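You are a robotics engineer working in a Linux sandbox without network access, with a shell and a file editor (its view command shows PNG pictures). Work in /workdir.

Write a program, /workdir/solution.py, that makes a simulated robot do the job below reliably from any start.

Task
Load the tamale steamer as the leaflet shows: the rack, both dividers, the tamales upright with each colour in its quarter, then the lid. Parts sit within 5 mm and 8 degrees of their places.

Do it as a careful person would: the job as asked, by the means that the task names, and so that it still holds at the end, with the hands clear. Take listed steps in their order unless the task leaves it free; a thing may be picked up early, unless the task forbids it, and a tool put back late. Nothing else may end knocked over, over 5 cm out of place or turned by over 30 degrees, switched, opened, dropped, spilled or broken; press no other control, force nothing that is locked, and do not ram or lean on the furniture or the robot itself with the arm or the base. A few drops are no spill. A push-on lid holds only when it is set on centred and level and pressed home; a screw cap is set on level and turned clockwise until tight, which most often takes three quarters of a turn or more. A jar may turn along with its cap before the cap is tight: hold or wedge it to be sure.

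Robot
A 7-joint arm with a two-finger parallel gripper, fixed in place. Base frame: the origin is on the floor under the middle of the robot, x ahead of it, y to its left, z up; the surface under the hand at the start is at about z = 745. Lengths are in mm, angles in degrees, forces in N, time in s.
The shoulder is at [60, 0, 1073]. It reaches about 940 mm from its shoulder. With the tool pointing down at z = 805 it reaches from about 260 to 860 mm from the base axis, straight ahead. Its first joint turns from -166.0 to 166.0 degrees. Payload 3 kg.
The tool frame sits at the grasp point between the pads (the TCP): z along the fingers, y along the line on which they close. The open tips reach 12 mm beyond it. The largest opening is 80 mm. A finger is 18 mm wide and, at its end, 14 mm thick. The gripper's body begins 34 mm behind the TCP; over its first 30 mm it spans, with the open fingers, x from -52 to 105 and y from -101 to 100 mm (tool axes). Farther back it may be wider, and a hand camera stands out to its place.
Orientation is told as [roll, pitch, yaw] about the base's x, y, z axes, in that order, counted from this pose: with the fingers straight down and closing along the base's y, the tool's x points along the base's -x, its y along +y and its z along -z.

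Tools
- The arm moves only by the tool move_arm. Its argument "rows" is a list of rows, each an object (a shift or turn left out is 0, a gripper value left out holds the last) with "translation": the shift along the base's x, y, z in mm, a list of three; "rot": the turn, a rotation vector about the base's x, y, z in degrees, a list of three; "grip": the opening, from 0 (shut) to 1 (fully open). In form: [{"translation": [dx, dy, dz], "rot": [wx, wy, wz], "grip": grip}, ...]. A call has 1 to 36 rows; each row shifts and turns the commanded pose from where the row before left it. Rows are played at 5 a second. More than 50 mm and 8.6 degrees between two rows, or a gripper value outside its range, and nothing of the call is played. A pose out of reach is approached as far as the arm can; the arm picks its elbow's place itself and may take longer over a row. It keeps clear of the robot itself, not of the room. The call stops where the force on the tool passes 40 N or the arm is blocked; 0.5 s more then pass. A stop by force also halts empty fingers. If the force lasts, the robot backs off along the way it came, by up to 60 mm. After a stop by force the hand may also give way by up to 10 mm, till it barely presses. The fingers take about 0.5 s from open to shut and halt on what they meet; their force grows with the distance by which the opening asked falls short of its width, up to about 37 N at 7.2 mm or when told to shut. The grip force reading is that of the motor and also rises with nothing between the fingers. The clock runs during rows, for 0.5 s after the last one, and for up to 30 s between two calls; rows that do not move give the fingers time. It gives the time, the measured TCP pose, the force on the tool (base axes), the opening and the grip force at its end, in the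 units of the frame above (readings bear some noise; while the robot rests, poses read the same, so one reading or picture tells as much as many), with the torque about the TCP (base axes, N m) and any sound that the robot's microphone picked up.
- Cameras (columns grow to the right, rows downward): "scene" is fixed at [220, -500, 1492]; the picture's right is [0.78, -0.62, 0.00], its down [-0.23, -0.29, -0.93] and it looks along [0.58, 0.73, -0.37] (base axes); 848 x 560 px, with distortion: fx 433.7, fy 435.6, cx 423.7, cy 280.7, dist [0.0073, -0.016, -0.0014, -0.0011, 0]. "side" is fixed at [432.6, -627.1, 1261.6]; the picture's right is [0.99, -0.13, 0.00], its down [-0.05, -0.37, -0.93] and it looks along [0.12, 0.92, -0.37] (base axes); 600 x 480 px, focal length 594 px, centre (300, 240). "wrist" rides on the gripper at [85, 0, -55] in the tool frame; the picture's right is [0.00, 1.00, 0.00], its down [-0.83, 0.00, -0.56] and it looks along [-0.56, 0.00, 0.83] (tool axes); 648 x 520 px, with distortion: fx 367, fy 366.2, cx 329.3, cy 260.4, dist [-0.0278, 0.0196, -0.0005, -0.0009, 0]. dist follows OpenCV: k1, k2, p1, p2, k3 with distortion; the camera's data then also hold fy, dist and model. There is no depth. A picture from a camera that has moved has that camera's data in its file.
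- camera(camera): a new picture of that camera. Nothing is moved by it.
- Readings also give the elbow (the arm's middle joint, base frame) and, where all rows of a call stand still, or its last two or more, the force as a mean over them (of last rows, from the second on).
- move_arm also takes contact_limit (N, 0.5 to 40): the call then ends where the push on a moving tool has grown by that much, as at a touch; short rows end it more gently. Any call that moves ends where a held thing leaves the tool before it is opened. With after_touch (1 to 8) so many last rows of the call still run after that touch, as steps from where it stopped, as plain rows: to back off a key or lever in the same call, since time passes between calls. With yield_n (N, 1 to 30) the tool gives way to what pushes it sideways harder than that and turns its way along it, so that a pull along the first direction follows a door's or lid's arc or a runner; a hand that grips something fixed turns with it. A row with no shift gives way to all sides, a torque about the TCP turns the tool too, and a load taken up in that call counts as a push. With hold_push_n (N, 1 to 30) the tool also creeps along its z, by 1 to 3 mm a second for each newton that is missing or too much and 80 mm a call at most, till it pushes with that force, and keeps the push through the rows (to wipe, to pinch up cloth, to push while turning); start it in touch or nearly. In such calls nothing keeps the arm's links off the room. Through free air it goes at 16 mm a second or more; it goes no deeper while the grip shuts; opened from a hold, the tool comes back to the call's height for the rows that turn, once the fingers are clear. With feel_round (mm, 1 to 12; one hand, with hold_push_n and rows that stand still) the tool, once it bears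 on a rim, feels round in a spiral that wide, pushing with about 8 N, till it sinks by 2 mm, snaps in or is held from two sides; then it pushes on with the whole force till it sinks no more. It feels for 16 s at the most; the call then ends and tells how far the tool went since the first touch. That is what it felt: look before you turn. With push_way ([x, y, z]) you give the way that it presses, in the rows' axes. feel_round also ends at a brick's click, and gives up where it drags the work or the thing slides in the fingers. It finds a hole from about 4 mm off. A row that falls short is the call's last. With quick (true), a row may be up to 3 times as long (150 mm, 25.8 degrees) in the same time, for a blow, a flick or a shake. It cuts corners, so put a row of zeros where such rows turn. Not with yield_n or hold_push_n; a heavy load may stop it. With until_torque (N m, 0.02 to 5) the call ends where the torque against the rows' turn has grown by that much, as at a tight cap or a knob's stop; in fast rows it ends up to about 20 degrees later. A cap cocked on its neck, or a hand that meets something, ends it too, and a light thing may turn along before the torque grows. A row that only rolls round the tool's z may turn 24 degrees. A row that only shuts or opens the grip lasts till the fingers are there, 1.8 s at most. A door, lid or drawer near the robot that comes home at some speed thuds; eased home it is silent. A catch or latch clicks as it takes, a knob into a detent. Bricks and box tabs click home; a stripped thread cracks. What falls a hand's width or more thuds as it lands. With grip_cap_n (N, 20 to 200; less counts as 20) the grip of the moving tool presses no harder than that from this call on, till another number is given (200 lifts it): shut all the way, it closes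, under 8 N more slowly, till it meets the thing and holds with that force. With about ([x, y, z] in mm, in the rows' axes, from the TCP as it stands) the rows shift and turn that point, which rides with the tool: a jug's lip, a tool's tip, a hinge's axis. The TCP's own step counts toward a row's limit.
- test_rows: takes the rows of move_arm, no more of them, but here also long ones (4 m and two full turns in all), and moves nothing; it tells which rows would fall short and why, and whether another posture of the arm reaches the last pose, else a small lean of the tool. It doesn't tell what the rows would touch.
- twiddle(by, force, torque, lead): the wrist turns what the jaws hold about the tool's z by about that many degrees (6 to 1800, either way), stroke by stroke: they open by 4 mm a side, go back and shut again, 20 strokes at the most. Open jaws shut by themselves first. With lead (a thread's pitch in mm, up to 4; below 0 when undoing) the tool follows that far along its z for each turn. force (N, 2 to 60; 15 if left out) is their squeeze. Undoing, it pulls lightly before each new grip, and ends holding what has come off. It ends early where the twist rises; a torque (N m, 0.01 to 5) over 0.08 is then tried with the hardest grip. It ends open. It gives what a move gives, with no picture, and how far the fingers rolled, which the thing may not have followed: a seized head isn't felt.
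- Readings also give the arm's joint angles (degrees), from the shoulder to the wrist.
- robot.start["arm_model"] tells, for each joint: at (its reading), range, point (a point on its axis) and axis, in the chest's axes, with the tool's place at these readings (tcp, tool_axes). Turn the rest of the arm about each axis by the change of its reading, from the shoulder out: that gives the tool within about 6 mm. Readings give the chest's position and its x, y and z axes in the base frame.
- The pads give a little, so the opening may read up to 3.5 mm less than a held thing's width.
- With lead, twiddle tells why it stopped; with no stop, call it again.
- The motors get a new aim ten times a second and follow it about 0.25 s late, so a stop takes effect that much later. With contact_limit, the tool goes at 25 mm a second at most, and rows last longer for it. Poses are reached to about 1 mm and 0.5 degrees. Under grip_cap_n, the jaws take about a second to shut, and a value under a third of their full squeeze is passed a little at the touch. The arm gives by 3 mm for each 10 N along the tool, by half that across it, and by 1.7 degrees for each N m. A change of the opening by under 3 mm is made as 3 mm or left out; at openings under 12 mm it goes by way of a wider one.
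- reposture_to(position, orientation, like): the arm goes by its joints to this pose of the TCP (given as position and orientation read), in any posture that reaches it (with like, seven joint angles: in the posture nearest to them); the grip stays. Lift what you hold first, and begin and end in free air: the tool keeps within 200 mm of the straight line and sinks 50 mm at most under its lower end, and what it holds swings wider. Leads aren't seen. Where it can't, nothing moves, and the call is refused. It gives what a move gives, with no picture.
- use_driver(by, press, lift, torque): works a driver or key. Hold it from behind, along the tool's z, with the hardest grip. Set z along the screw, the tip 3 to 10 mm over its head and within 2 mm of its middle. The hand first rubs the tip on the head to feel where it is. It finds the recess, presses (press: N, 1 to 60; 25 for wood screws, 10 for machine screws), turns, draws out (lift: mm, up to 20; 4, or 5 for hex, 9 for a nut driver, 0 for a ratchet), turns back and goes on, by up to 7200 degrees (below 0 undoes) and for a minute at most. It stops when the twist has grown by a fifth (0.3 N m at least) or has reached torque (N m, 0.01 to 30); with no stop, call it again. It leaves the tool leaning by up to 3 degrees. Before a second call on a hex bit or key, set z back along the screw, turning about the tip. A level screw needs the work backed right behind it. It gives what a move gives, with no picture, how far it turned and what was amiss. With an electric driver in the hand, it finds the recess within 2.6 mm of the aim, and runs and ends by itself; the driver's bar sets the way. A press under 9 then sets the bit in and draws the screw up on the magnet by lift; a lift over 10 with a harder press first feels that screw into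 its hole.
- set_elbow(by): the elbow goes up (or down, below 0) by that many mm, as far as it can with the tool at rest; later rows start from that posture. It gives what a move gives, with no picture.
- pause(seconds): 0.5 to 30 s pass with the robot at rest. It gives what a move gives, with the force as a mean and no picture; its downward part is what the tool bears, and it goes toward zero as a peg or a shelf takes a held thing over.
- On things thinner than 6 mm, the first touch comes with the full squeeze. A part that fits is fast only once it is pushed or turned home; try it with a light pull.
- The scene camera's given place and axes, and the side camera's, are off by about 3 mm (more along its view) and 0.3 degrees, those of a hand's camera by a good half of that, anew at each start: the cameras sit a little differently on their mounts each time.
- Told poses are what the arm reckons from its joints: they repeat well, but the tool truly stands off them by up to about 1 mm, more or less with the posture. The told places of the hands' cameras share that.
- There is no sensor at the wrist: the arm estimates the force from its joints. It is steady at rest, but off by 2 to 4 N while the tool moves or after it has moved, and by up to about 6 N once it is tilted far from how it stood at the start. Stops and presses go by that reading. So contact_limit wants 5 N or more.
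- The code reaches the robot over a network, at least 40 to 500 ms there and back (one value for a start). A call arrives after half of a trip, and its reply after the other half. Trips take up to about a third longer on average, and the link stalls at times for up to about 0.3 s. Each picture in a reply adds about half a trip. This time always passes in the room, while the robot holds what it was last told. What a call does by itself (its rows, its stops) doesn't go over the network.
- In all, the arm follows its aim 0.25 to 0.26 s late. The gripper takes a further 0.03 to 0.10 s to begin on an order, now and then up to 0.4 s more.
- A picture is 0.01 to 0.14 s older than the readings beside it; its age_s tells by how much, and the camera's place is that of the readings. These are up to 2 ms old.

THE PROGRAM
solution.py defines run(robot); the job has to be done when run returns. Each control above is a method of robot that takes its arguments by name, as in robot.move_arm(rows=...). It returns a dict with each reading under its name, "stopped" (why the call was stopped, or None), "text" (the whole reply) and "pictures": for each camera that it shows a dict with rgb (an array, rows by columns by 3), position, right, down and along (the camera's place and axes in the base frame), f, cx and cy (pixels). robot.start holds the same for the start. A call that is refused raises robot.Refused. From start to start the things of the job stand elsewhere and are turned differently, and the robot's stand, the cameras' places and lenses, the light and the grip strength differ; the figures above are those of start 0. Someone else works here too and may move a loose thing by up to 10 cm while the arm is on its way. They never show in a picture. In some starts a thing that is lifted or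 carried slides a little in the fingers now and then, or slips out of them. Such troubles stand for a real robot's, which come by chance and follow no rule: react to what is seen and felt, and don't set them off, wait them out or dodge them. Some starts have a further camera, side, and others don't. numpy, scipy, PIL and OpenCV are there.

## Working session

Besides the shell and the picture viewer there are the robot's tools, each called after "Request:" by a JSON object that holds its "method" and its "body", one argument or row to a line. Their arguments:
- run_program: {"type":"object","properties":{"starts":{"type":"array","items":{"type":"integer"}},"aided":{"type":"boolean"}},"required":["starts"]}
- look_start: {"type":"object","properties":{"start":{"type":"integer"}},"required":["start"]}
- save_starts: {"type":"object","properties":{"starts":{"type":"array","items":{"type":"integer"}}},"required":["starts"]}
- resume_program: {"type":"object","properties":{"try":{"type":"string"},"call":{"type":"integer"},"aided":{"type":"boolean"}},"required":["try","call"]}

Start 0 reads:
time_s: 0.0
position: [324.1, 456.7, 1072.1]
orientation: [0.0, 0.0, 0.0]
force: [0.0, 0.0, 0.0]
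torque: [0.0, 0.0, 0.0]
finger_gap: 80.1
gripper_force: 0.0
joint angles: [58.8, -3.4, 1.1, 122.4, 0.1, 61.0, 59.9]
elbow: [92.1, 55.0, 1393.2]
chest position: [0.1, -0.0, 1073.0]
chest axes: [[1.0, 0.0, 0.0], [0.0, 1.0, 0.0], [0.0, 0.0, 1.0]]
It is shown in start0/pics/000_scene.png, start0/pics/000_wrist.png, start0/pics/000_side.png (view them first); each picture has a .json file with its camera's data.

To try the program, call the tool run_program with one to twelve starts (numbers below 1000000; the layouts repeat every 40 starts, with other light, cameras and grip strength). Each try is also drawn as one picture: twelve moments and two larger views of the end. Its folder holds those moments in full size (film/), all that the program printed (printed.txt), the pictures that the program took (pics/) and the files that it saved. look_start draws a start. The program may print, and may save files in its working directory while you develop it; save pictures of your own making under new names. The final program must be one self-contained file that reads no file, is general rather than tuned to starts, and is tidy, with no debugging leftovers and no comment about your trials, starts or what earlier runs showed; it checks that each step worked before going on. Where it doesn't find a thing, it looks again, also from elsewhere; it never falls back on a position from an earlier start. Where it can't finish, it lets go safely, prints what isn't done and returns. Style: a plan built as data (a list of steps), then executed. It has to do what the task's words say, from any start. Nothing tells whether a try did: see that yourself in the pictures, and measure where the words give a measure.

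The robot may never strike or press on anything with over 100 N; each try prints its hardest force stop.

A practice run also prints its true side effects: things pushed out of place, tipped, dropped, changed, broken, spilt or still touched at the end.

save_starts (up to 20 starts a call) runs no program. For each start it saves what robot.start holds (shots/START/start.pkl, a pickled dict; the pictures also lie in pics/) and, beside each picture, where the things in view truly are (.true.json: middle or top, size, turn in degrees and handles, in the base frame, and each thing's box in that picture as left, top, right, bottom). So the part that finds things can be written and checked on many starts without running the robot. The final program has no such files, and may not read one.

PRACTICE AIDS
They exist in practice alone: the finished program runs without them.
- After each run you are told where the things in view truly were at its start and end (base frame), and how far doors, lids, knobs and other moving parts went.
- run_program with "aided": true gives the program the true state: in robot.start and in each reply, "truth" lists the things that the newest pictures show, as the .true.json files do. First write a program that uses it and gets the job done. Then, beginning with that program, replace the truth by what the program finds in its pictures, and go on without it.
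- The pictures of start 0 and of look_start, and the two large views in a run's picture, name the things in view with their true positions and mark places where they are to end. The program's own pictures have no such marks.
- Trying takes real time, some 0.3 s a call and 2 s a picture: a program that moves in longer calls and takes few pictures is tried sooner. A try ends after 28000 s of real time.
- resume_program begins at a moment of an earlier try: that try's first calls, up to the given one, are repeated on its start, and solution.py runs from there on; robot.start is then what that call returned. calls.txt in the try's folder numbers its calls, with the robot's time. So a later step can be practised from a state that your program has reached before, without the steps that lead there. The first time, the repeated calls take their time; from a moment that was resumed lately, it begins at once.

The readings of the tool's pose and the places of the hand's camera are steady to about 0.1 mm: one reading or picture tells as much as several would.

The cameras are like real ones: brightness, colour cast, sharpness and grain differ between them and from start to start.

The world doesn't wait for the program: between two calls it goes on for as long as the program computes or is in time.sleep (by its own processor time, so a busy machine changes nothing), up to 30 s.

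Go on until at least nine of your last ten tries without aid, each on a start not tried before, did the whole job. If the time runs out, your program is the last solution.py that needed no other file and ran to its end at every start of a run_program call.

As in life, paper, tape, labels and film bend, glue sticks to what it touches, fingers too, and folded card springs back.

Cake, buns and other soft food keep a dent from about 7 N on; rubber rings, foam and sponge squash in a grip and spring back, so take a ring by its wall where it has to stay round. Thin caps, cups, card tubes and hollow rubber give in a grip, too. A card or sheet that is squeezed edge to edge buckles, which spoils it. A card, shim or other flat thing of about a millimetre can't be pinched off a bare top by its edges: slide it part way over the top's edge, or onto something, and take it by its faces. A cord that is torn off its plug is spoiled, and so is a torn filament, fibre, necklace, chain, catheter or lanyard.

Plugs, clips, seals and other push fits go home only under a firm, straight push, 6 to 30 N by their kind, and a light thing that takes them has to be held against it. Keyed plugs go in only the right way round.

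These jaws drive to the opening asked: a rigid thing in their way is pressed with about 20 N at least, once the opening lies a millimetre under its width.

```bash
cd /workdir; ls -laR . | head -50; cat start0/pics/*.json; nproc; python3 -c "import cv2, scipy, numpy; print(cv2.__version__, scipy.__version__, numpy.__version__)"
```

```text
.:
total 16
drwxr-xr-x  4 agent agent 4096 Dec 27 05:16 .
drwxr-xr-x 22 root  root  4096 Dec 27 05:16 ..
drwxr-xr-x  2 agent agent 4096 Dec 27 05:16 pics
drwxr-xr-x  3 agent agent 4096 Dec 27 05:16 start0

./pics:
total 8
drwxr-xr-x 2 agent agent 4096 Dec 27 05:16 .
drwxr-xr-x 4 agent agent 4096 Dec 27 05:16 ..

./start0:
total 12
drwxr-xr-x 3 agent agent 4096 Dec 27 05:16 .
drwxr-xr-x 4 agent agent 4096 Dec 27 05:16 ..
drwxr-xr-x 2 agent agent 4096 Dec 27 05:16 pics

./start0/pics:
total 1836
drwxr-xr-x 2 agent agent   4096 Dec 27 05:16 .
drwxr-xr-x 3 agent agent   4096 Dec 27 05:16 ..
-rw-r--r-- 1 agent agent    276 Jan  1  1970 000_scene.json
-rw-r--r-- 1 agent agent 796265 Jan  1  1970 000_scene.png
-rw-r--r-- 1 agent agent    194 Jan  1  1970 000_side.json
-rw-r--r-- 1 agent agent 521087 Jan  1  1970 000_side.png
-rw-r--r-- 1 agent agent    272 Jan  1  1970 000_wrist.json
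-rw-r--r-- 1 agent agent 532820 Jan  1  1970 000_wrist.png
{"position": [220.0, -500.0, 1492.0], "right": [0.7826, -0.6225, 0.0], "down": [-0.2328, -0.2926, -0.9275], "along": [0.5774, 0.7258, -0.3739], "f": 433.7, "cx": 423.7, "cy": 280.7, "fy": 435.6, "dist": [0.0073, -0.016, -0.0014, -0.0011, 0], "model": "radial", "age_s": 0.107}{"position": [432.6, -627.1, 1261.6], "right": [0.991, -0.1335, 0.0], "down": [-0.0497, -0.3687, -0.9282], "along": [0.1239, 0.9199, -0.372], "f": 594.0, "cx": 300.0, "cy": 240.0, "age_s": 0.09}{"position": [238.3, 457.8, 1127.0], "right": [-0.0007, 1.0, -0.0002], "down": [0.8264, 0.0006, 0.563], "along": [0.563, 0.0002, -0.8264], "f": 367.0, "cx": 329.3, "cy": 260.4, "fy": 366.2, "dist": [-0.0278, 0.0196, -0.0005, -0.0009, 0], "model": "radial", "age_s": 0.113}2
4.12.0 1.16.1 2.3.5
```

View /workdir/start0/pics/000_scene.png

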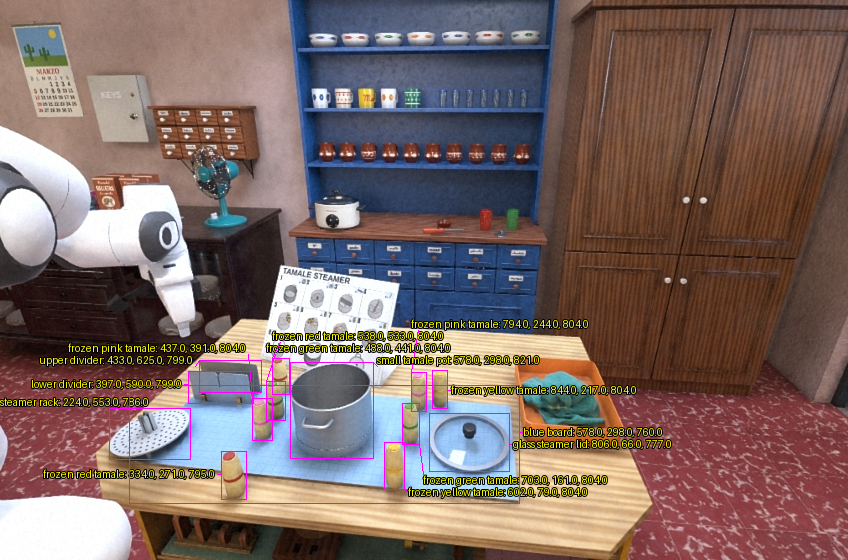

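View /workdir/start0/pics/000_wrist.png

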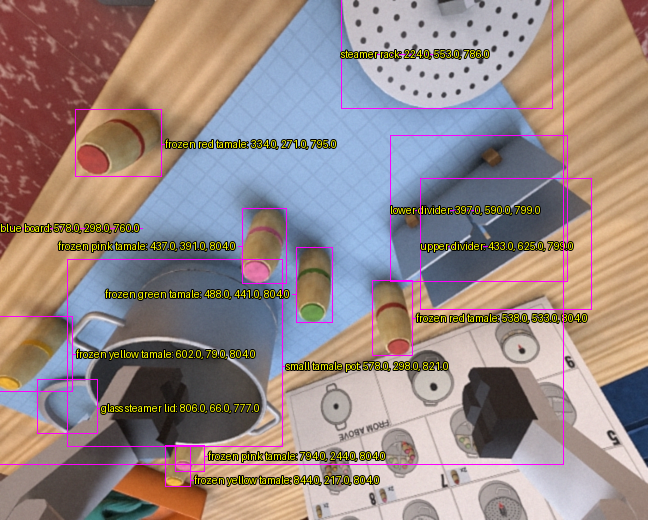

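View /workdir/start0/pics/000_side.png

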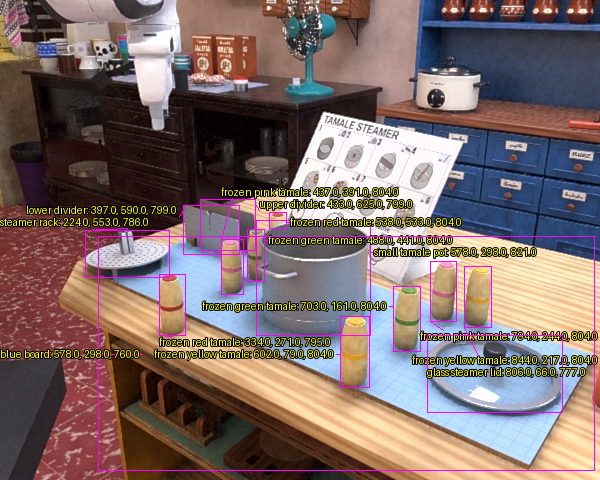

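Request:
{"method": "save_starts", "body": {
  "starts": [0,1,2,3,4,5,6,7,8,9,10,11,12,13,14,15,16,17,18,19]
}}

```text
shots/0: start.pkl, pics/000_scene.true.json, pics/000_wrist.true.json, pics/000_side.true.json
shots/1: start.pkl, pics/000_scene.true.json, pics/000_wrist.true.json, pics/000_side.true.json
shots/2: start.pkl, pics/000_scene.true.json, pics/000_wrist.true.json, pics/000_side.true.json
shots/3: start.pkl, pics/000_scene.true.json, pics/000_wrist.true.json, pics/000_side.true.json
shots/4: start.pkl, pics/000_scene.true.json, pics/000_wrist.true.json, pics/000_side.true.json
shots/5: start.pkl, pics/000_scene.true.json, pics/000_wrist.true.json, pics/000_side.true.json
shots/6: start.pkl, pics/000_scene.true.json, pics/000_wrist.true.json, pics/000_side.true.json
shots/7: start.pkl, pics/000_scene.true.json, pics/000_wrist.true.json, pics/000_side.true.json
shots/8: start.pkl, pics/000_scene.true.json, pics/000_wrist.true.json, pics/000_side.true.json
shots/9: start.pkl, pics/000_scene.true.json, pics/000_wrist.true.json, pics/000_side.true.json
shots/10: start.pkl, pics/000_scene.true.json, pics/000_wrist.true.json, pics/000_side.true.json
shots/11: start.pkl, pics/000_scene.true.json, pics/000_wrist.true.json, pics/000_side.true.json
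shots/12: start.pkl, pics/000_scene.true.json, pics/000_wrist.true.json, pics/000_side.true.json
shots/13: start.pkl, pics/000_scene.true.json, pics/000_wrist.true.json, pics/000_side.true.json
shots/14: start.pkl, pics/000_scene.true.json, pics/000_wrist.true.json, pics/000_side.true.json
shots/15: start.pkl, pics/000_scene.true.json, pics/000_wrist.true.json, pics/000_side.true.json
shots/16: start.pkl, pics/000_scene.true.json, pics/000_wrist.true.json, pics/000_side.true.json
shots/17: start.pkl, pics/000_scene.true.json, pics/000_wrist.true.json, pics/000_side.true.json
shots/18: start.pkl, pics/000_scene.true.json, pics/000_wrist.true.json, pics/000_side.true.json
shots/19: start.pkl, pics/000_scene.true.json, pics/000_wrist.true.json, pics/000_side.true.json
```

```bash
cd /workdir; ls -R shots/0; cat shots/0/pics/000_scene.true.json; echo; python3 -c "
import pickle
d=pickle.load(open('shots/0/start.pkl','rb'))
for k,v in d.items():
    if k=='pictures':
        for c,p in v.items(): print(c,{a:(b if a!='rgb' else b.shape) for a,b in p.items()})
    else: print(k,v)
"
```

```text
shots/0:
pics
start.pkl

shots/0/pics:
000_scene.json
000_scene.png
000_scene.true.json
000_side.json
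000_side.png
000_side.true.json
000_wrist.json
000_wrist.png
000_wrist.true.json
{"time_s": 0.0, "things": [{"name": "small tamale pot", "centre": [578.0, 298.0, 821.0], "size": [182.0, 253.0, 135.0], "yaw": -46.0, "tilt": 0, "foot_top_z": [754.0, 889.0], "box": [290, 362, 373, 458]}, {"name": "steamer rack", "centre": [224.0, 553.0, 786.0], "size": [169.0, 169.0, 72.0], "yaw": -149.0, "tilt": 5, "foot_top_z": [742.0, 829.0], "box": [109, 408, 190, 459]}, {"name": "lower divider", "centre": [397.0, 590.0, 799.0], "size": [166.0, 2.0, 90.0], "yaw": -46.0, "tilt": 0, "foot_top_z": [754.0, 844.0], "box": [188, 371, 253, 403]}, {"name": "upper divider", "centre": [433.0, 625.0, 799.0], "size": [166.0, 2.0, 90.0], "yaw": -46.0, "tilt": 0, "foot_top_z": [754.0, 844.0], "box": [199, 360, 261, 392]}, {"name": "frozen green tamale", "centre": [488.0, 441.0, 804.0], "size": [38.0, 38.0, 100.0], "yaw": -46.0, "tilt": 0, "foot_top_z": [754.0, 854.0], "box": [266, 381, 285, 420]}, {"name": "frozen green tamale", "centre": [703.0, 161.0, 804.0], "size": [38.0, 38.0, 100.0], "yaw": 26.0, "tilt": 0, "foot_top_z": [754.0, 854.0], "box": [402, 403, 419, 444]}, {"name": "frozen red tamale", "centre": [334.0, 271.0, 795.0], "size": [38.0, 38.0, 100.0], "yaw": 122.0, "tilt": 0, "foot_top_z": [745.0, 845.0], "box": [221, 451, 246, 499]}, {"name": "frozen red tamale", "centre": [538.0, 533.0, 804.0], "size": [38.0, 38.0, 100.0], "yaw": -134.0, "tilt": 0, "foot_top_z": [754.0, 854.0], "box": [272, 358, 289, 394]}, {"name": "frozen pink tamale", "centre": [794.0, 244.0, 804.0], "size": [38.0, 38.0, 100.0], "yaw": -45.0, "tilt": 0, "foot_top_z": [754.0, 854.0], "box": [411, 372, 426, 411]}, {"name": "frozen pink tamale", "centre": [437.0, 391.0, 804.0], "size": [38.0, 38.0, 100.0], "yaw": -46.0,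 "tilt": 0, "foot_top_z": [754.0, 854.0], "box": [252, 398, 272, 440]}, {"name": "frozen yellow tamale", "centre": [602.0, 79.0, 804.0], "size": [38.0, 38.0, 100.0], "yaw": 53.0, "tilt": 0, "foot_top_z": [754.0, 854.0], "box": [384, 442, 404, 489]}, {"name": "frozen yellow tamale", "centre": [844.0, 217.0, 804.0], "size": [38.0, 38.0, 100.0], "yaw": -42.0, "tilt": 0, "foot_top_z": [754.0, 854.0], "box": [432, 370, 447, 408]}, {"name": "glass steamer lid", "centre": [806.0, 66.0, 777.0], "size": [188.0, 188.0, 47.0], "yaw": -46.0, "tilt": 0, "foot_top_z": [754.0, 801.0], "box": [429, 413, 509, 471]}, {"name": "blue board", "centre": [578.0, 298.0, 760.0], "size": [860.0, 300.0, 31.0], "yaw": -46.0, "tilt": 0, "foot_top_z": [745.0, 776.0], "box": [129, 385, 519, 503]}]}
stopped None
text time_s: 0.0
position: [324.1, 456.7, 1072.1]
orientation: [0.0, 0.0, 0.0]
force: [0.0, 0.0, 0.0]
torque: [0.0, 0.0, 0.0]
finger_gap: 80.1
gripper_force: 0.0
joint angles: [58.8, -3.4, 1.1, 122.4, 0.1, 61.0, 59.9]
elbow: [92.1, 55.0, 1393.2]
chest position: [0.1, -0.0, 1073.0]
chest axes: [[1.0, 0.0, 0.0], [0.0, 1.0, 0.0], [0.0, 0.0, 1.0]]
time_s 0.0
position [324.1, 456.7, 1072.1]
orientation [0.0, 0.0, 0.0]
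force [0.0, 0.0, 0.0]
torque [0.0, 0.0, 0.0]
finger_gap 80.1
gripper_force 0.0
joint angles [58.8, -3.4, 1.1, 122.4, 0.1, 61.0, 59.9]
elbow [92.1, 55.0, 1393.2]
chest position [0.1, -0.0, 1073.0]
chest axes [[1.0, 0.0, 0.0], [0.0, 1.0, 0.0], [0.0, 0.0, 1.0]]
scene {'position': array([ 220., -500., 1492.]), 'right': array([ 0.7826, -0.6225,  0.    ]), 'down': array([-0.2328, -0.2926, -0.9275]), 'along': array([ 0.5774,  0.7258, -0.3739]), 'f': 433.7, 'cx': 423.7, 'cy': 280.7, 'fy': 435.6, 'dist': array([ 0.0073, -0.016 , -0.0014, -0.0011,  0.    ]), 'model': 'radial', 'age_s': 0.107, 'rgb': (560, 848, 3)}
wrist {'position': array([ 238.3,  457.8, 1127. ]), 'right': array([-7.e-04,  1.e+00, -2.e-04]), 'down': array([8.264e-01, 6.000e-04, 5.630e-01]), 'along': array([ 5.630e-01,  2.000e-04, -8.264e-01]), 'f': 367.0, 'cx': 329.3, 'cy': 260.4, 'fy': 366.2, 'dist': array([-0.0278,  0.0196, -0.0005, -0.0009,  0.    ]), 'model': 'radial', 'age_s': 0.113, 'rgb': (520, 648, 3)}
side {'position': array([ 432.6, -627.1, 1261.6]), 'right': array([ 0.991 , -0.1335,  0.    ]), 'down': array([-0.0497, -0.3687, -0.9282]), 'along': array([ 0.1239,  0.9199, -0.372 ]), 'f': 594.0, 'cx': 300.0, 'cy': 240.0, 'age_s': 0.09, 'rgb': (480, 600, 3)}
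arm_model {'at': [58.8, -3.41, 1.15, 122.44, 0.08, 60.98, 59.9], 'range': [[-164.0, 164.0], [-99.0, 99.0], [-164.0, 164.0], [6.0, 174.0], [-164.0, 164.0], [-33.0, 179.0], [-209.0, 119.0]], 'point': [[60.0, 0.0, 0.0], [60.0, 0.0, 0.0], [50.3, -16.1, 315.4], [91.5, 55.2, 320.3], [279.8, 380.4, 206.1], [279.8, 380.4, 206.1], [324.0, 456.5, 99.1]], 'axis': [[0.0, 0.0, 1.0], [-0.8554, 0.518, 0.0], [-0.0308, -0.0508, 0.9982], [-0.8655, 0.5009, -0.0012], [0.4384, 0.7565, -0.4853], [-0.8652, 0.5014, 0.0], [0.0, -0.0001, -1.0]], 'slides': [False, False, False, False, False, False, False], 'tcp': [324.0, 456.5, -0.9], 'tool_axes': [[-1.0, -0.0001, 0.0], [-0.0001, 1.0, -0.0001], [0.0, -0.0001, -1.0]]}
```

Request:
{"method": "save_starts", "body": {
  "starts": [20,21,22,23,24,25,26,27,28,29,30,31,32,33,34,35,36,37,38,39]
}}

```text
shots/20: start.pkl, pics/000_scene.true.json, pics/000_wrist.true.json, pics/000_side.true.json
shots/21: start.pkl, pics/000_scene.true.json, pics/000_wrist.true.json, pics/000_side.true.json
shots/22: start.pkl, pics/000_scene.true.json, pics/000_wrist.true.json, pics/000_side.true.json
shots/23: start.pkl, pics/000_scene.true.json, pics/000_wrist.true.json, pics/000_side.true.json
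shots/24: start.pkl, pics/000_scene.true.json, pics/000_wrist.true.json, pics/000_side.true.json
shots/25: start.pkl, pics/000_scene.true.json, pics/000_wrist.true.json, pics/000_side.true.json
shots/26: start.pkl, pics/000_scene.true.json, pics/000_wrist.true.json, pics/000_side.true.json
shots/27: start.pkl, pics/000_scene.true.json, pics/000_wrist.true.json, pics/000_side.true.json
shots/28: start.pkl, pics/000_scene.true.json, pics/000_wrist.true.json, pics/000_side.true.json
shots/29: start.pkl, pics/000_scene.true.json, pics/000_wrist.true.json, pics/000_side.true.json
shots/30: start.pkl, pics/000_scene.true.json, pics/000_wrist.true.json, pics/000_side.true.json
shots/31: start.pkl, pics/000_scene.true.json, pics/000_wrist.true.json, pics/000_side.true.json
shots/32: start.pkl, pics/000_scene.true.json, pics/000_wrist.true.json, pics/000_side.true.json
shots/33: start.pkl, pics/000_scene.true.json, pics/000_wrist.true.json, pics/000_side.true.json
shots/34: start.pkl, pics/000_scene.true.json, pics/000_wrist.true.json, pics/000_side.true.json
shots/35: start.pkl, pics/000_scene.true.json, pics/000_wrist.true.json, pics/000_side.true.json
shots/36: start.pkl, pics/000_scene.true.json, pics/000_wrist.true.json, pics/000_side.true.json
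shots/37: start.pkl, pics/000_scene.true.json, pics/000_wrist.true.json, pics/000_side.true.json
shots/38: start.pkl, pics/000_scene.true.json, pics/000_wrist.true.json, pics/000_side.true.json
shots/39: start.pkl, pics/000_scene.true.json, pics/000_wrist.true.json, pics/000_side.true.json
```

```bash
cd /workdir; mkdir -p dev; cat > dev/summ.py <<'E'
import pickle, json, numpy as np
for s in range(40):
    d=pickle.load(open(f'shots/{s}/start.pkl','rb'))
    th={}
    T=json.load(open(f'shots/{s}/pics/000_scene.true.json'))['things']
    print('==',s,d['position'],d['orientation'],d['joint angles'],list(d['pictures']), np.round(d['pictures']['scene']['position']), len(T))
    for t in T:
        if 'tamale' in t['name'] and 'pot' not in t['name']: continue
        print('   ',t['name'],t['centre'],t['size'],t['yaw'],t['tilt'],t['foot_top_z'])
    print('    ',[(t['name'].split()[1][0],int(t['centre'][0]),int(t['centre'][1]),int(t['foot_top_z'][0]),t['size'][0],t['size'][2]) for t in T if 'frozen' in t['name']])
E
python3 dev/summ.py | head -150
```

```text
== 0 [324.1, 456.7, 1072.1] [0.0, 0.0, 0.0] [58.8, -3.4, 1.1, 122.4, 0.1, 61.0, 59.9] ['scene', 'wrist', 'side'] [ 220. -500. 1492.] 14
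    small tamale pot [578.0, 298.0, 821.0] [182.0, 253.0, 135.0] -46.0 0 [754.0, 889.0]
    steamer rack [224.0, 553.0, 786.0] [169.0, 169.0, 72.0] -149.0 5 [742.0, 829.0]
    lower divider [397.0, 590.0, 799.0] [166.0, 2.0, 90.0] -46.0 0 [754.0, 844.0]
    upper divider [433.0, 625.0, 799.0] [166.0, 2.0, 90.0] -46.0 0 [754.0, 844.0]
    glass steamer lid [806.0, 66.0, 777.0] [188.0, 188.0, 47.0] -46.0 0 [754.0, 801.0]
    blue board [578.0, 298.0, 760.0] [860.0, 300.0, 31.0] -46.0 0 [745.0, 776.0]
     [('g', 488, 441, 754, 38.0, 100.0), ('g', 703, 161, 754, 38.0, 100.0), ('r', 334, 271, 745, 38.0, 100.0), ('r', 538, 533, 754, 38.0, 100.0), ('p', 794, 244, 754, 38.0, 100.0), ('p', 437, 391, 754, 38.0, 100.0), ('y', 602, 79, 754, 38.0, 100.0), ('y', 844, 217, 754, 38.0, 100.0)]
== 1 [384.2, 315.3, 1088.1] [0.1, -0.1, 0.1] [43.0, -17.2, 1.1, 134.7, 0.4, 62.4, 43.8] ['scene', 'wrist', 'side'] [  50.  650. 1492.] 15
    small tamale pot [402.0, 375.0, 821.0] [182.0, 253.0, 135.0] -42.0 0 [754.0, 889.0]
    steamer rack [49.0, 598.0, 786.0] [169.0, 169.0, 72.0] -170.0 5 [742.0, 829.0]
    lower divider [209.0, 626.0, 799.0] [166.0, 2.0, 90.0] -45.0 0 [754.0, 844.0]
    upper divider [244.0, 661.0, 799.0] [166.0, 2.0, 90.0] -45.0 0 [754.0, 844.0]
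    glass steamer lid [658.0, 167.0, 777.0] [188.0, 188.0, 47.0] 133.0 0 [754.0, 801.0]
    blue board [393.0, 336.0, 760.0] [860.0, 300.0, 31.0] -45.0 0 [745.0, 776.0]
    steamer leaflet [633.0, 567.0, 878.0] [420.0, 193.0, 265.0] -46.0 0 [745.0, 1010.0]
     [('g', 345, 668, 745, 38.0, 100.0), ('g', 498, 243, 754, 38.0, 100.0), ('r', 122, 339, 745, 38.0, 100.0), ('r', 313, 491, 754, 38.0, 100.0), ('p', 424, 124, 754, 38.0, 100.0), ('p', 207, 477, 754, 38.0, 100.0), ('y', 476, 71, 754, 38.0, 100.0), ('y', 591, 320, 754, 38.0, 100.0)]
== 2 [364.4, 232.7, 1148.0] [0.1, 0.0, -0.1] [35.6, -31.9, 1.5, 138.4, 0.9, 73.4, 36.7] ['scene', 'wrist', 'side'] [ 400.  650. 1492.] 13
    small tamale pot [499.0, 442.0, 821.0] [182.0, 253.0, 135.0] -45.0 0 [754.0, 889.0]
    steamer rack [188.0, 592.0, 790.0] [169.0, 169.0, 72.0] 66.0 0 [754.0, 826.0]
    lower divider [315.0, 732.0, 799.0] [166.0, 2.0, 90.0] -45.0 0 [754.0, 844.0]
    upper divider [350.0, 767.0, 799.0] [166.0, 2.0, 90.0] -45.0 0 [754.0, 844.0]
    glass steamer lid [663.0, 168.0, 777.0] [188.0, 188.0, 47.0] -147.0 0 [754.0, 801.0]
     [('g', 407, 584, 754, 38.0, 100.0), ('g', 682, 418, 754, 38.0, 100.0), ('r', 249, 438, 745, 38.0, 100.0), ('r', 453, 796, 745, 38.0, 100.0), ('p', 641, 351, 754, 38.0, 100.0), ('p', 356, 533, 754, 38.0, 100.0), ('y', 539, 249, 754, 38.0, 100.0), ('y', 728, 372, 754, 38.0, 100.0)]
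== 3 [503.9, -47.9, 1130.3] [0.0, 0.0, 0.0] [-4.1, -19.8, -1.8, 130.9, -0.7, 69.0, -5.6] ['scene', 'wrist', 'side'] [ 220.  650. 1492.] 13
    small tamale pot [499.0, 300.0, 821.0] [182.0, 253.0, 135.0] -45.0 0 [754.0, 889.0]
    steamer rack [158.0, 490.0, 786.0] [169.0, 169.0, 72.0] 175.0 5 [742.0, 829.0]
    lower divider [315.0, 590.0, 799.0] [166.0, 2.0, 90.0] -45.0 0 [754.0, 844.0]
    upper divider [350.0, 626.0, 799.0] [166.0, 2.0, 90.0] -45.0 0 [754.0, 844.0]
    glass steamer lid [748.0, 71.0, 777.0] [188.0, 188.0, 47.0] -134.0 0 [754.0, 801.0]
     [('g', 431, 463, 754, 38.0, 100.0), ('g', 839, 279, 737, 38.0, 100.0), ('r', 260, 295, 745, 38.0, 100.0), ('r', 461, 532, 754, 38.0, 100.0), ('p', 561, 181, 754, 38.0, 100.0), ('p', 356, 392, 754, 38.0, 100.0), ('y', 506, 112, 754, 38.0, 100.0), ('y', 692, 260, 754, 38.0, 100.0)]
== 4 [399.8, 93.7, 1145.9] [0.0, 0.0, 0.0] [12.6, -37.7, 2.3, 142.8, 1.4, 74.9, 14.1] ['scene', 'wrist', 'side'] [  50.  650. 1332.] 13
    small tamale pot [605.0, 336.0, 821.0] [182.0, 253.0, 135.0] -45.0 0 [754.0, 889.0]
    steamer rack [285.0, 539.0, 790.0] [169.0, 169.0, 72.0] -78.0 0 [754.0, 826.0]
    lower divider [421.0, 626.0, 799.0] [166.0, 2.0, 90.0] -45.0 0 [754.0, 844.0]
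    upper divider [456.0, 661.0, 799.0] [166.0, 2.0, 90.0] -45.0 0 [754.0, 844.0]
    glass steamer lid [834.0, 106.0, 777.0] [188.0, 188.0, 47.0] -45.0 0 [754.0, 801.0]
     [('g', 598, 538, 754, 38.0, 100.0), ('g', 707, 168, 754, 38.0, 100.0), ('r', 398, 261, 745, 38.0, 100.0), ('r', 576, 700, 745, 38.0, 100.0), ('p', 697, 54, 754, 38.0, 100.0), ('p', 463, 427, 754, 38.0, 100.0), ('y', 644, 122, 754, 38.0, 100.0), ('y', 815, 317, 754, 38.0, 100.0)]
== 5 [411.6, 284.3, 1067.4] [0.0, 0.0, 0.0] [37.6, -16.1, 1.3, 136.8, 0.4, 59.3, 38.6] ['scene', 'wrist', 'side'] [ 400.  500. 1332.] 14
    small tamale pot [499.0, 371.0, 821.0] [182.0, 253.0, 135.0] -45.0 0 [754.0, 889.0]
    steamer rack [161.0, 530.0, 786.0] [169.0, 169.0, 72.0] 55.0 5 [742.0, 829.0]
    lower divider [315.0, 661.0, 799.0] [166.0, 2.0, 90.0] -45.0 0 [754.0, 844.0]
    upper divider [350.0, 696.0, 799.0] [166.0, 2.0, 90.0] -45.0 0 [754.0, 844.0]
    glass steamer lid [728.0, 141.0, 777.0] [188.0, 188.0, 47.0] -45.0 0 [754.0, 801.0]
    blue board [499.0, 371.0, 760.0] [860.0, 300.0, 31.0] -45.0 0 [745.0, 776.0]
     [('g', 385, 523, 754, 38.0, 100.0), ('g', 607, 206, 754, 38.0, 100.0), ('r', 262, 421, 754, 38.0, 100.0), ('r', 441, 596, 754, 38.0, 100.0), ('p', 641, 280, 754, 38.0, 100.0), ('p', 301, 619, 754, 38.0, 100.0), ('y', 498, 171, 754, 38.0, 100.0), ('y', 758, 301, 754, 38.0, 100.0)]
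== 6 [348.0, 357.4, 1139.3] [0.1, -0.1, -0.1] [50.5, -17.9, 0.6, 127.8, 0.2, 70.0, 51.0] ['scene', 'wrist', 'side'] [ 220. -500. 1492.] 14
    small tamale pot [534.0, 336.0, 821.0] [182.0, 253.0, 135.0] -45.0 0 [754.0, 889.0]
    steamer rack [230.0, 554.0, 790.0] [169.0, 169.0, 72.0] 168.0 0 [754.0, 826.0]
    lower divider [350.0, 626.0, 799.0] [166.0, 2.0, 90.0] -45.0 0 [754.0, 844.0]
    upper divider [386.0, 661.0, 799.0] [166.0, 2.0, 90.0] -45.0 0 [754.0, 844.0]
    glass steamer lid [764.0, 106.0, 777.0] [188.0, 188.0, 47.0] -45.0 0 [754.0, 801.0]
    blue board [534.0, 336.0, 760.0] [860.0, 300.0, 31.0] -45.0 0 [745.0, 776.0]
     [('g', 443, 478, 754, 38.0, 100.0), ('g', 720, 322, 754, 38.0, 100.0), ('r', 286, 323, 745, 38.0, 100.0), ('r', 503, 694, 745, 38.0, 100.0), ('p', 660, 270, 754, 38.0, 100.0), ('p', 406, 410, 754, 38.0, 100.0), ('y', 547, 136, 754, 38.0, 100.0), ('y', 636, 42, 754, 38.0, 100.0)]
== 7 [370.0, -192.2, 1051.7] [0.0, -0.1, -0.1] [-25.8, -31.7, -5.8, 152.5, -3.5, 59.1, -28.8] ['scene', 'wrist', 'side'] [ 400.  650. 1492.] 14
    small tamale pot [615.0, -40.0, 821.0] [182.0, 253.0, 135.0] -90.0 0 [754.0, 889.0]
    steamer rack [505.0, 343.0, 786.0] [169.0, 169.0, 72.0] 140.0 5 [742.0, 829.0]
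    lower divider [690.0, 295.0, 799.0] [166.0, 2.0, 90.0] -90.0 0 [754.0, 844.0]
    upper divider [740.0, 295.0, 799.0] [166.0, 2.0, 90.0] -90.0 0 [754.0, 844.0]
    glass steamer lid [593.0, -357.0, 777.0] [188.0, 188.0, 47.0] 78.0 0 [754.0, 801.0]
    blue board [615.0, -40.0, 760.0] [860.0, 300.0, 31.0] -90.0 0 [745.0, 776.0]
     [('g', 646, 103, 754, 38.0, 100.0), ('g', 555, -200, 754, 38.0, 100.0), ('r', 416, 29, 745, 38.0, 100.0), ('r', 801, 251, 745, 38.0, 100.0), ('p', 757, -293, 754, 38.0, 100.0), ('p', 579, 125, 754, 38.0, 100.0), ('y', 484, -206, 754, 38.0, 100.0), ('y', 642, -168, 754, 38.0, 100.0)]
== 8 [368.3, 259.1, 1125.9] [-0.1, 0.1, 0.0] [39.1, -27.6, 0.8, 138.3, 0.4, 69.4, 39.7] ['scene', 'wrist', 'side'] [  50.  650. 1492.] 14
    small tamale pot [463.0, 265.0, 821.0] [182.0, 253.0, 135.0] -45.0 0 [754.0, 889.0]
    steamer rack [146.0, 420.0, 790.0] [169.0, 169.0, 72.0] 158.0 0 [754.0, 826.0]
    lower divider [279.0, 555.0, 799.0] [166.0, 2.0, 90.0] -45.0 0 [754.0, 844.0]
    upper divider [315.0, 590.0, 799.0] [166.0, 2.0, 90.0] -45.0 0 [754.0, 844.0]
    glass steamer lid [693.0, 35.0, 777.0] [188.0, 188.0, 47.0] -45.0 0 [754.0, 801.0]
    blue board [463.0, 265.0, 760.0] [860.0, 300.0, 31.0] -45.0 0 [745.0, 776.0]
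     [('g', 430, 629, 745, 38.0, 100.0), ('g', 756, 166, 754, 38.0, 100.0), ('r', 205, 227, 736, 38.0, 100.0), ('r', 446, 479, 754, 38.0, 100.0), ('p', 525, 140, 754, 38.0, 100.0), ('p', 321, 356, 754, 38.0, 100.0), ('y', 600, 208, 754, 38.0, 100.0), ('y', 561, -41, 754, 38.0, 100.0)]
== 9 [-85.3, -412.2, 1079.9] [0.1, -0.1, 0.0] [-107.7, -19.4, -1.6, 138.0, -0.6, 61.5, -108.9] ['scene', 'wrist', 'side'] [ 220. -650. 1492.] 13
    small tamale pot [342.0, -568.0, 821.0] [182.0, 253.0, 135.0] 47.0 0 [754.0, 889.0]
    steamer rack [513.0, -225.0, 790.0] [169.0, 169.0, 72.0] 82.0 0 [754.0, 826.0]
    lower divider [626.0, -350.0, 799.0] [166.0, 2.0, 90.0] -135.0 0 [754.0, 844.0]
    upper divider [661.0, -385.0, 799.0] [166.0, 2.0, 90.0] -135.0 0 [754.0, 844.0]
    glass steamer lid [106.0, -764.0, 777.0] [188.0, 188.0, 47.0] -135.0 0 [754.0, 801.0]
     [('g', 478, -442, 754, 38.0, 100.0), ('g', 77, -610, 754, 38.0, 100.0), ('r', 221, -368, 745, 38.0, 100.0), ('r', 663, -534, 745, 38.0, 100.0), ('p', 215, -658, 754, 38.0, 100.0), ('p', 407, -415, 754, 38.0, 100.0), ('y', 180, -486, 754, 38.0, 100.0), ('y', 296, -727, 754, 38.0, 100.0)]
== 10 [294.6, 476.0, 1109.4] [0.0, 0.0, 0.0] [61.9, -4.5, 1.9, 118.0, 0.2, 66.4, 63.6] ['scene', 'wrist', 'side'] [ 400. -650. 1492.] 13
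    small tamale pot [605.0, 406.0, 821.0] [182.0, 253.0, 135.0] -45.0 0 [754.0, 889.0]
    steamer rack [281.0, 545.0, 786.0] [169.0, 169.0, 72.0] -118.0 5 [742.0, 829.0]
    lower divider [421.0, 696.0, 799.0] [166.0, 2.0, 90.0] -45.0 0 [754.0, 844.0]
    upper divider [456.0, 732.0, 799.0] [166.0, 2.0, 90.0] -45.0 0 [754.0, 844.0]
    glass steamer lid [817.0, 137.0, 777.0] [188.0, 188.0, 47.0] -129.0 0 [754.0, 801.0]
     [('g', 504, 574, 754, 38.0, 100.0), ('g', 624, 241, 754, 38.0, 100.0), ('r', 398, 346, 745, 38.0, 100.0), ('r', 439, 606, 754, 38.0, 100.0), ('p', 747, 315, 754, 38.0, 100.0), ('p', 449, 507, 754, 38.0, 100.0), ('y', 660, 191, 754, 38.0, 100.0), ('y', 910, 305, 754, 38.0, 100.0)]
== 11 [370.3, 329.1, 1066.2] [0.0, 0.0, 0.0] [46.5, -15.9, 0.2, 136.8, 0.1, 59.1, 46.7] ['scene', 'wrist', 'side'] [ 400.  500. 1492.] 14
    small tamale pot [453.0, 377.0, 821.0] [182.0, 253.0, 135.0] 132.0 0 [754.0, 889.0]
    steamer rack [197.0, 638.0, 790.0] [169.0, 169.0, 72.0] -85.0 0 [754.0, 826.0]
    lower divider [350.0, 696.0, 799.0] [166.0, 2.0, 90.0] -45.0 0 [754.0, 844.0]
    upper divider [386.0, 732.0, 799.0] [166.0, 2.0, 90.0] -45.0 0 [754.0, 844.0]
    glass steamer lid [754.0, 161.0, 777.0] [188.0, 188.0, 47.0] -24.0 0 [754.0, 801.0]
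    blue board [534.0, 406.0, 760.0] [860.0, 300.0, 31.0] -45.0 0 [745.0, 776.0]
     [('g', 424, 556, 754, 38.0, 100.0), ('g', 813, 328, 754, 38.0, 100.0), ('r', 246, 450, 745, 38.0, 100.0), ('r', 473, 636, 754, 38.0, 100.0), ('p', 688, 322, 754, 38.0, 100.0), ('p', 392, 498, 754, 38.0, 100.0), ('y', 534, 241, 754, 38.0, 100.0), ('y', 608, 263, 754, 38.0, 100.0)]
== 12 [481.4, 60.1, 1067.7] [0.0, 0.0, 0.0] [7.9, -20.8, 0.2, 141.2, 0.1, 59.6, 8.1] ['scene', 'wrist', 'side'] [ 400.  500. 1332.] 14
    small tamale pot [516.0, 290.0, 821.0] [182.0, 253.0, 135.0] -46.0 0 [754.0, 889.0]
    steamer rack [257.0, 528.0, 790.0] [169.0, 169.0, 72.0] 69.0 0 [754.0, 826.0]
    lower divider [386.0, 590.0, 799.0] [166.0, 2.0, 90.0] -45.0 0 [754.0, 844.0]
    upper divider [421.0, 626.0, 799.0] [166.0, 2.0, 90.0] -45.0 0 [754.0, 844.0]
    glass steamer lid [799.0, 71.0, 777.0] [188.0, 188.0, 47.0] -45.0 0 [754.0, 801.0]
    blue board [569.0, 300.0, 760.0] [860.0, 300.0, 31.0] -45.0 0 [745.0, 776.0]
     [('g', 589, 633, 745, 38.0, 100.0), ('g', 685, 141, 754, 38.0, 100.0), ('r', 342, 371, 754, 38.0, 100.0), ('r', 465, 491, 754, 38.0, 100.0), ('p', 853, 209, 754, 38.0, 100.0), ('p', 427, 392, 754, 38.0, 100.0), ('y', 595, 152, 754, 38.0, 100.0), ('y', 735, 207, 754, 38.0, 100.0)]
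== 13 [376.5, 151.1, 1116.8] [0.0, 0.0, 0.1] [23.2, -37.5, 2.0, 146.9, 1.3, 70.6, 24.2] ['scene', 'wrist', 'side'] [ 400.  650. 1492.] 13
    small tamale pot [463.0, 407.0, 821.0] [182.0, 253.0, 135.0] -45.0 0 [754.0, 889.0]
    steamer rack [94.0, 589.0, 786.0] [169.0, 169.0, 72.0] 23.0 5 [742.0, 829.0]
    lower divider [279.0, 697.0, 799.0] [166.0, 2.0, 90.0] -45.0 0 [754.0, 844.0]
    upper divider [315.0, 732.0, 799.0] [166.0, 2.0, 90.0] -45.0 0 [754.0, 844.0]
    glass steamer lid [622.0, 98.0, 777.0] [188.0, 188.0, 47.0] -61.0 0 [754.0, 801.0]
     [('g', 425, 616, 754, 38.0, 100.0), ('g', 577, 286, 754, 38.0, 100.0), ('r', 164, 445, 745, 38.0, 100.0), ('r', 438, 746, 745, 38.0, 100.0), ('p', 763, 301, 754, 38.0, 100.0), ('p', 321, 498, 754, 38.0, 100.0), ('y', 503, 214, 754, 38.0, 100.0), ('y', 618, 359, 754, 38.0, 100.0)]
== 14 [378.9, 78.9, 1113.4] [-0.1, 0.1, 0.0] [18.6, -42.1, -3.9, 150.3, -2.8, 71.8, 16.5] ['scene', 'wrist', 'side'] [ 220.  500. 1492.] 14
    small tamale pot [503.0, 303.0, 821.0] [182.0, 253.0, 135.0] -45.0 0 [754.0, 889.0]
    steamer rack [186.0, 545.0, 790.0] [169.0, 169.0, 72.0] 29.0 0 [754.0, 826.0]
    lower divider [317.0, 591.0, 799.0] [166.0, 2.0, 90.0] -45.0 0 [754.0, 844.0]
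    upper divider [352.0, 627.0, 799.0] [166.0, 2.0, 90.0] -45.0 0 [754.0, 844.0]
    glass steamer lid [734.0, 74.0, 777.0] [188.0, 188.0, 47.0] -45.0 0 [754.0, 801.0]
    blue board [503.0, 303.0, 760.0] [860.0, 300.0, 31.0] -45.0 0 [745.0, 776.0]
     [('g', 412, 494, 754, 38.0, 100.0), ('g', 613, 4, 754, 38.0, 100.0), ('r', 304, 241, 745, 38.0, 100.0), ('r', 324, 459, 754, 38.0, 100.0), ('p', 696, 244, 754, 38.0, 100.0), ('p', 366, 385, 754, 38.0, 100.0), ('y', 545, 65, 754, 38.0, 100.0), ('y', 601, 159, 754, 38.0, 100.0)]
== 15 [288.3, 380.9, 1117.9] [-0.1, 0.1, 0.0] [80.5, -21.1, -19.3, 132.6, -7.4, 67.7, 65.2] ['scene', 'wrist', 'side'] [ 220.  650. 1492.] 14
    small tamale pot [499.0, 300.0, 821.0] [182.0, 253.0, 135.0] -45.0 0 [754.0, 889.0]
    steamer rack [153.0, 547.0, 786.0] [169.0, 169.0, 72.0] -116.0 5 [742.0, 829.0]
    lower divider [315.0, 590.0, 799.0] [166.0, 2.0, 90.0] -45.0 0 [754.0, 844.0]
    upper divider [350.0, 626.0, 799.0] [166.0, 2.0, 90.0] -45.0 0 [754.0, 844.0]
    glass steamer lid [728.0, 71.0, 777.0] [188.0, 188.0, 47.0] -45.0 0 [754.0, 801.0]
    blue board [499.0, 300.0, 760.0] [860.0, 300.0, 31.0] -45.0 0 [745.0, 776.0]
     [('g', 426, 421, 754, 38.0, 100.0), ('g', 554, 127, 754, 38.0, 100.0), ('r', 224, 306, 745, 38.0, 100.0), ('r', 407, 518, 754, 38.0, 100.0), ('p', 676, 228, 754, 38.0, 100.0), ('p', 356, 392, 754, 38.0, 100.0), ('y', 612, -6, 754, 38.0, 100.0), ('y', 774, 225, 754, 38.0, 100.0)]
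== 16 [396.0, 147.6, 1071.8] [0.0, 0.0, 0.1] [22.0, -32.4, 1.6, 150.0, 1.0, 62.3, 22.8] ['scene', 'wrist', 'side'] [  50.  650. 1492.] 14
    small tamale pot [429.0, 300.0, 821.0] [182.0, 253.0, 135.0] -44.0 0 [754.0, 889.0]
    steamer rack [99.0, 463.0, 786.0] [169.0, 169.0, 72.0] -41.0 5 [742.0, 829.0]
    lower divider [241.0, 587.0, 799.0] [166.0, 2.0, 90.0] -44.0 0 [754.0, 844.0]
    upper divider [275.0, 623.0, 799.0] [166.0, 2.0, 90.0] -44.0 0 [754.0, 844.0]
    glass steamer lid [662.0, 73.0, 777.0] [188.0, 188.0, 47.0] -44.0 0 [754.0, 801.0]
    blue board [429.0, 300.0, 760.0] [860.0, 300.0, 31.0] -44.0 0 [745.0, 776.0]
     [('g', 285, 471, 754, 38.0, 100.0), ('g', 470, 135, 754, 38.0, 100.0), ('r', 144, 269, 740, 38.0, 100.0), ('r', 426, 503, 754, 38.0, 100.0), ('p', 556, 245, 754, 38.0, 100.0), ('p', 265, 409, 754, 38.0, 100.0), ('y', 535, 6, 754, 38.0, 100.0), ('y', 638, 287, 754, 38.0, 100.0)]
== 17 [228.8, 451.4, 1089.8] [0.0, 0.0, 0.0] [69.1, -12.1, 0.4, 129.3, 0.1, 62.8, 69.5] ['scene', 'wrist', 'side'] [ 400.  500. 1492.] 13
    small tamale pot [499.0, 230.0, 821.0] [182.0, 253.0, 135.0] -45.0 0 [754.0, 889.0]
    steamer rack [131.0, 390.0, 786.0] [169.0, 169.0, 72.0] -62.0 5 [742.0, 829.0]
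    lower divider [315.0, 520.0, 799.0] [166.0, 2.0, 90.0] -45.0 0 [754.0, 844.0]
    upper divider [350.0, 555.0, 799.0] [166.0, 2.0, 90.0] -45.0 0 [754.0, 844.0]
    glass steamer lid [804.0, 73.0, 777.0] [188.0, 188.0, 47.0] -135.0 0 [754.0, 801.0]
     [('g', 299, 433, 754, 38.0, 100.0), ('g', 634, 166, 754, 38.0, 100.0), ('r', 208, 262, 745, 38.0, 100.0), ('r', 479, 591, 745, 38.0, 100.0), ('p', 648, 35, 754, 38.0, 100.0), ('p', 356, 321, 754, 38.0, 100.0), ('y', 520, 25, 754, 38.0, 100.0), ('y', 564, 112, 754, 38.0, 100.0)]
== 18 [402.5, 80.0, 1100.8] [0.0, 0.0, -0.1] [12.2, -36.8, 0.8, 148.8, 0.6, 68.0, 12.7] ['scene', 'wrist', 'side'] [ 220.  500. 1492.] 13
    small tamale pot [465.0, 416.0, 821.0] [182.0, 253.0, 135.0] -44.0 0 [754.0, 889.0]
    steamer rack [154.0, 565.0, 790.0] [169.0, 169.0, 72.0] 105.0 0 [754.0, 826.0]
    lower divider [278.0, 704.0, 799.0] [166.0, 2.0, 90.0] -44.0 0 [754.0, 844.0]
    upper divider [313.0, 739.0, 799.0] [166.0, 2.0, 90.0] -44.0 0 [754.0, 844.0]
    glass steamer lid [696.0, 188.0, 777.0] [188.0, 188.0, 47.0] -44.0 0 [754.0, 801.0]
     [('g', 435, 579, 754, 38.0, 100.0), ('g', 525, 234, 754, 38.0, 100.0), ('r', 292, 307, 745, 38.0, 100.0), ('r', 414, 766, 745, 38.0, 100.0), ('p', 632, 305, 754, 38.0, 100.0), ('p', 322, 506, 754, 38.0, 100.0), ('y', 436, 136, 740, 38.0, 100.0), ('y', 629, 390, 754, 38.0, 100.0)]
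== 19 [474.5, 81.3, 1100.4] [0.0, -0.1, 0.0] [10.9, -23.1, 0.2, 138.3, 0.1, 64.7, 11.1] ['scene', 'wrist', 'side'] [ 220.  500. 1492.] 14
    small tamale pot [463.0, 336.0, 821.0] [182.0, 253.0, 135.0] -45.0 0 [754.0, 889.0]
    steamer rack [118.0, 543.0, 786.0] [169.0, 169.0, 72.0] -156.0 5 [742.0, 829.0]
    lower divider [279.0, 626.0, 799.0] [166.0, 2.0, 90.0] -45.0 0 [754.0, 844.0]
    upper divider [315.0, 661.0, 799.0] [166.0, 2.0, 90.0] -45.0 0 [754.0, 844.0]Traceback (most recent call last):
  File "/workdir/dev/summ.py", line 9, in <module>
    print('   ',t['name'],t['centre'],t['size'],t['yaw'],t['tilt'],t['foot_top_z'])
    ~~~~~^^^^^^^^^^^^^^^^^^^^^^^^^^^^^^^^^^^^^^^^^^^^^^^^^^^^^^^^^^^^^^^^^^^^^^^^^^
BrokenPipeError: [Errno 32] Broken pipe
```

```bash
cd /workdir; cat > dev/mont.py <<'E'
import pickle, sys, numpy as np, cv2
cam=sys.argv[1]; ids=[int(a) for a in sys.argv[3:]]
ims=[]
for s in ids:
    d=pickle.load(open(f'shots/{s}/start.pkl','rb'))
    im=d['pictures'][cam]['rgb'][:,:,::-1].copy()
    cv2.putText(im,str(s),(10,30),0,1,(0,255,255),2)
    ims.append(im)
h=max(i.shape[0] for i in ims); w=max(i.shape[1] for i in ims)
ims=[cv2.copyMakeBorder(i,0,h-i.shape[0],0,w-i.shape[1],0) for i in ims]
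n=2 if len(ims)<=6 else 3
while len(ims)%n: ims.append(np.zeros_like(ims[0]))
cv2.imwrite(sys.argv[2],np.vstack([np.hstack(ims[i:i+n]) for i in range(0,len(ims),n)]))
E
python3 dev/mont.py scene dev/m1.png 0 1 2 3 4 5; python3 dev/mont.py wrist dev/m2.png 0 1 2 3 4 5 6 7 8
```

```text
(no output)
```

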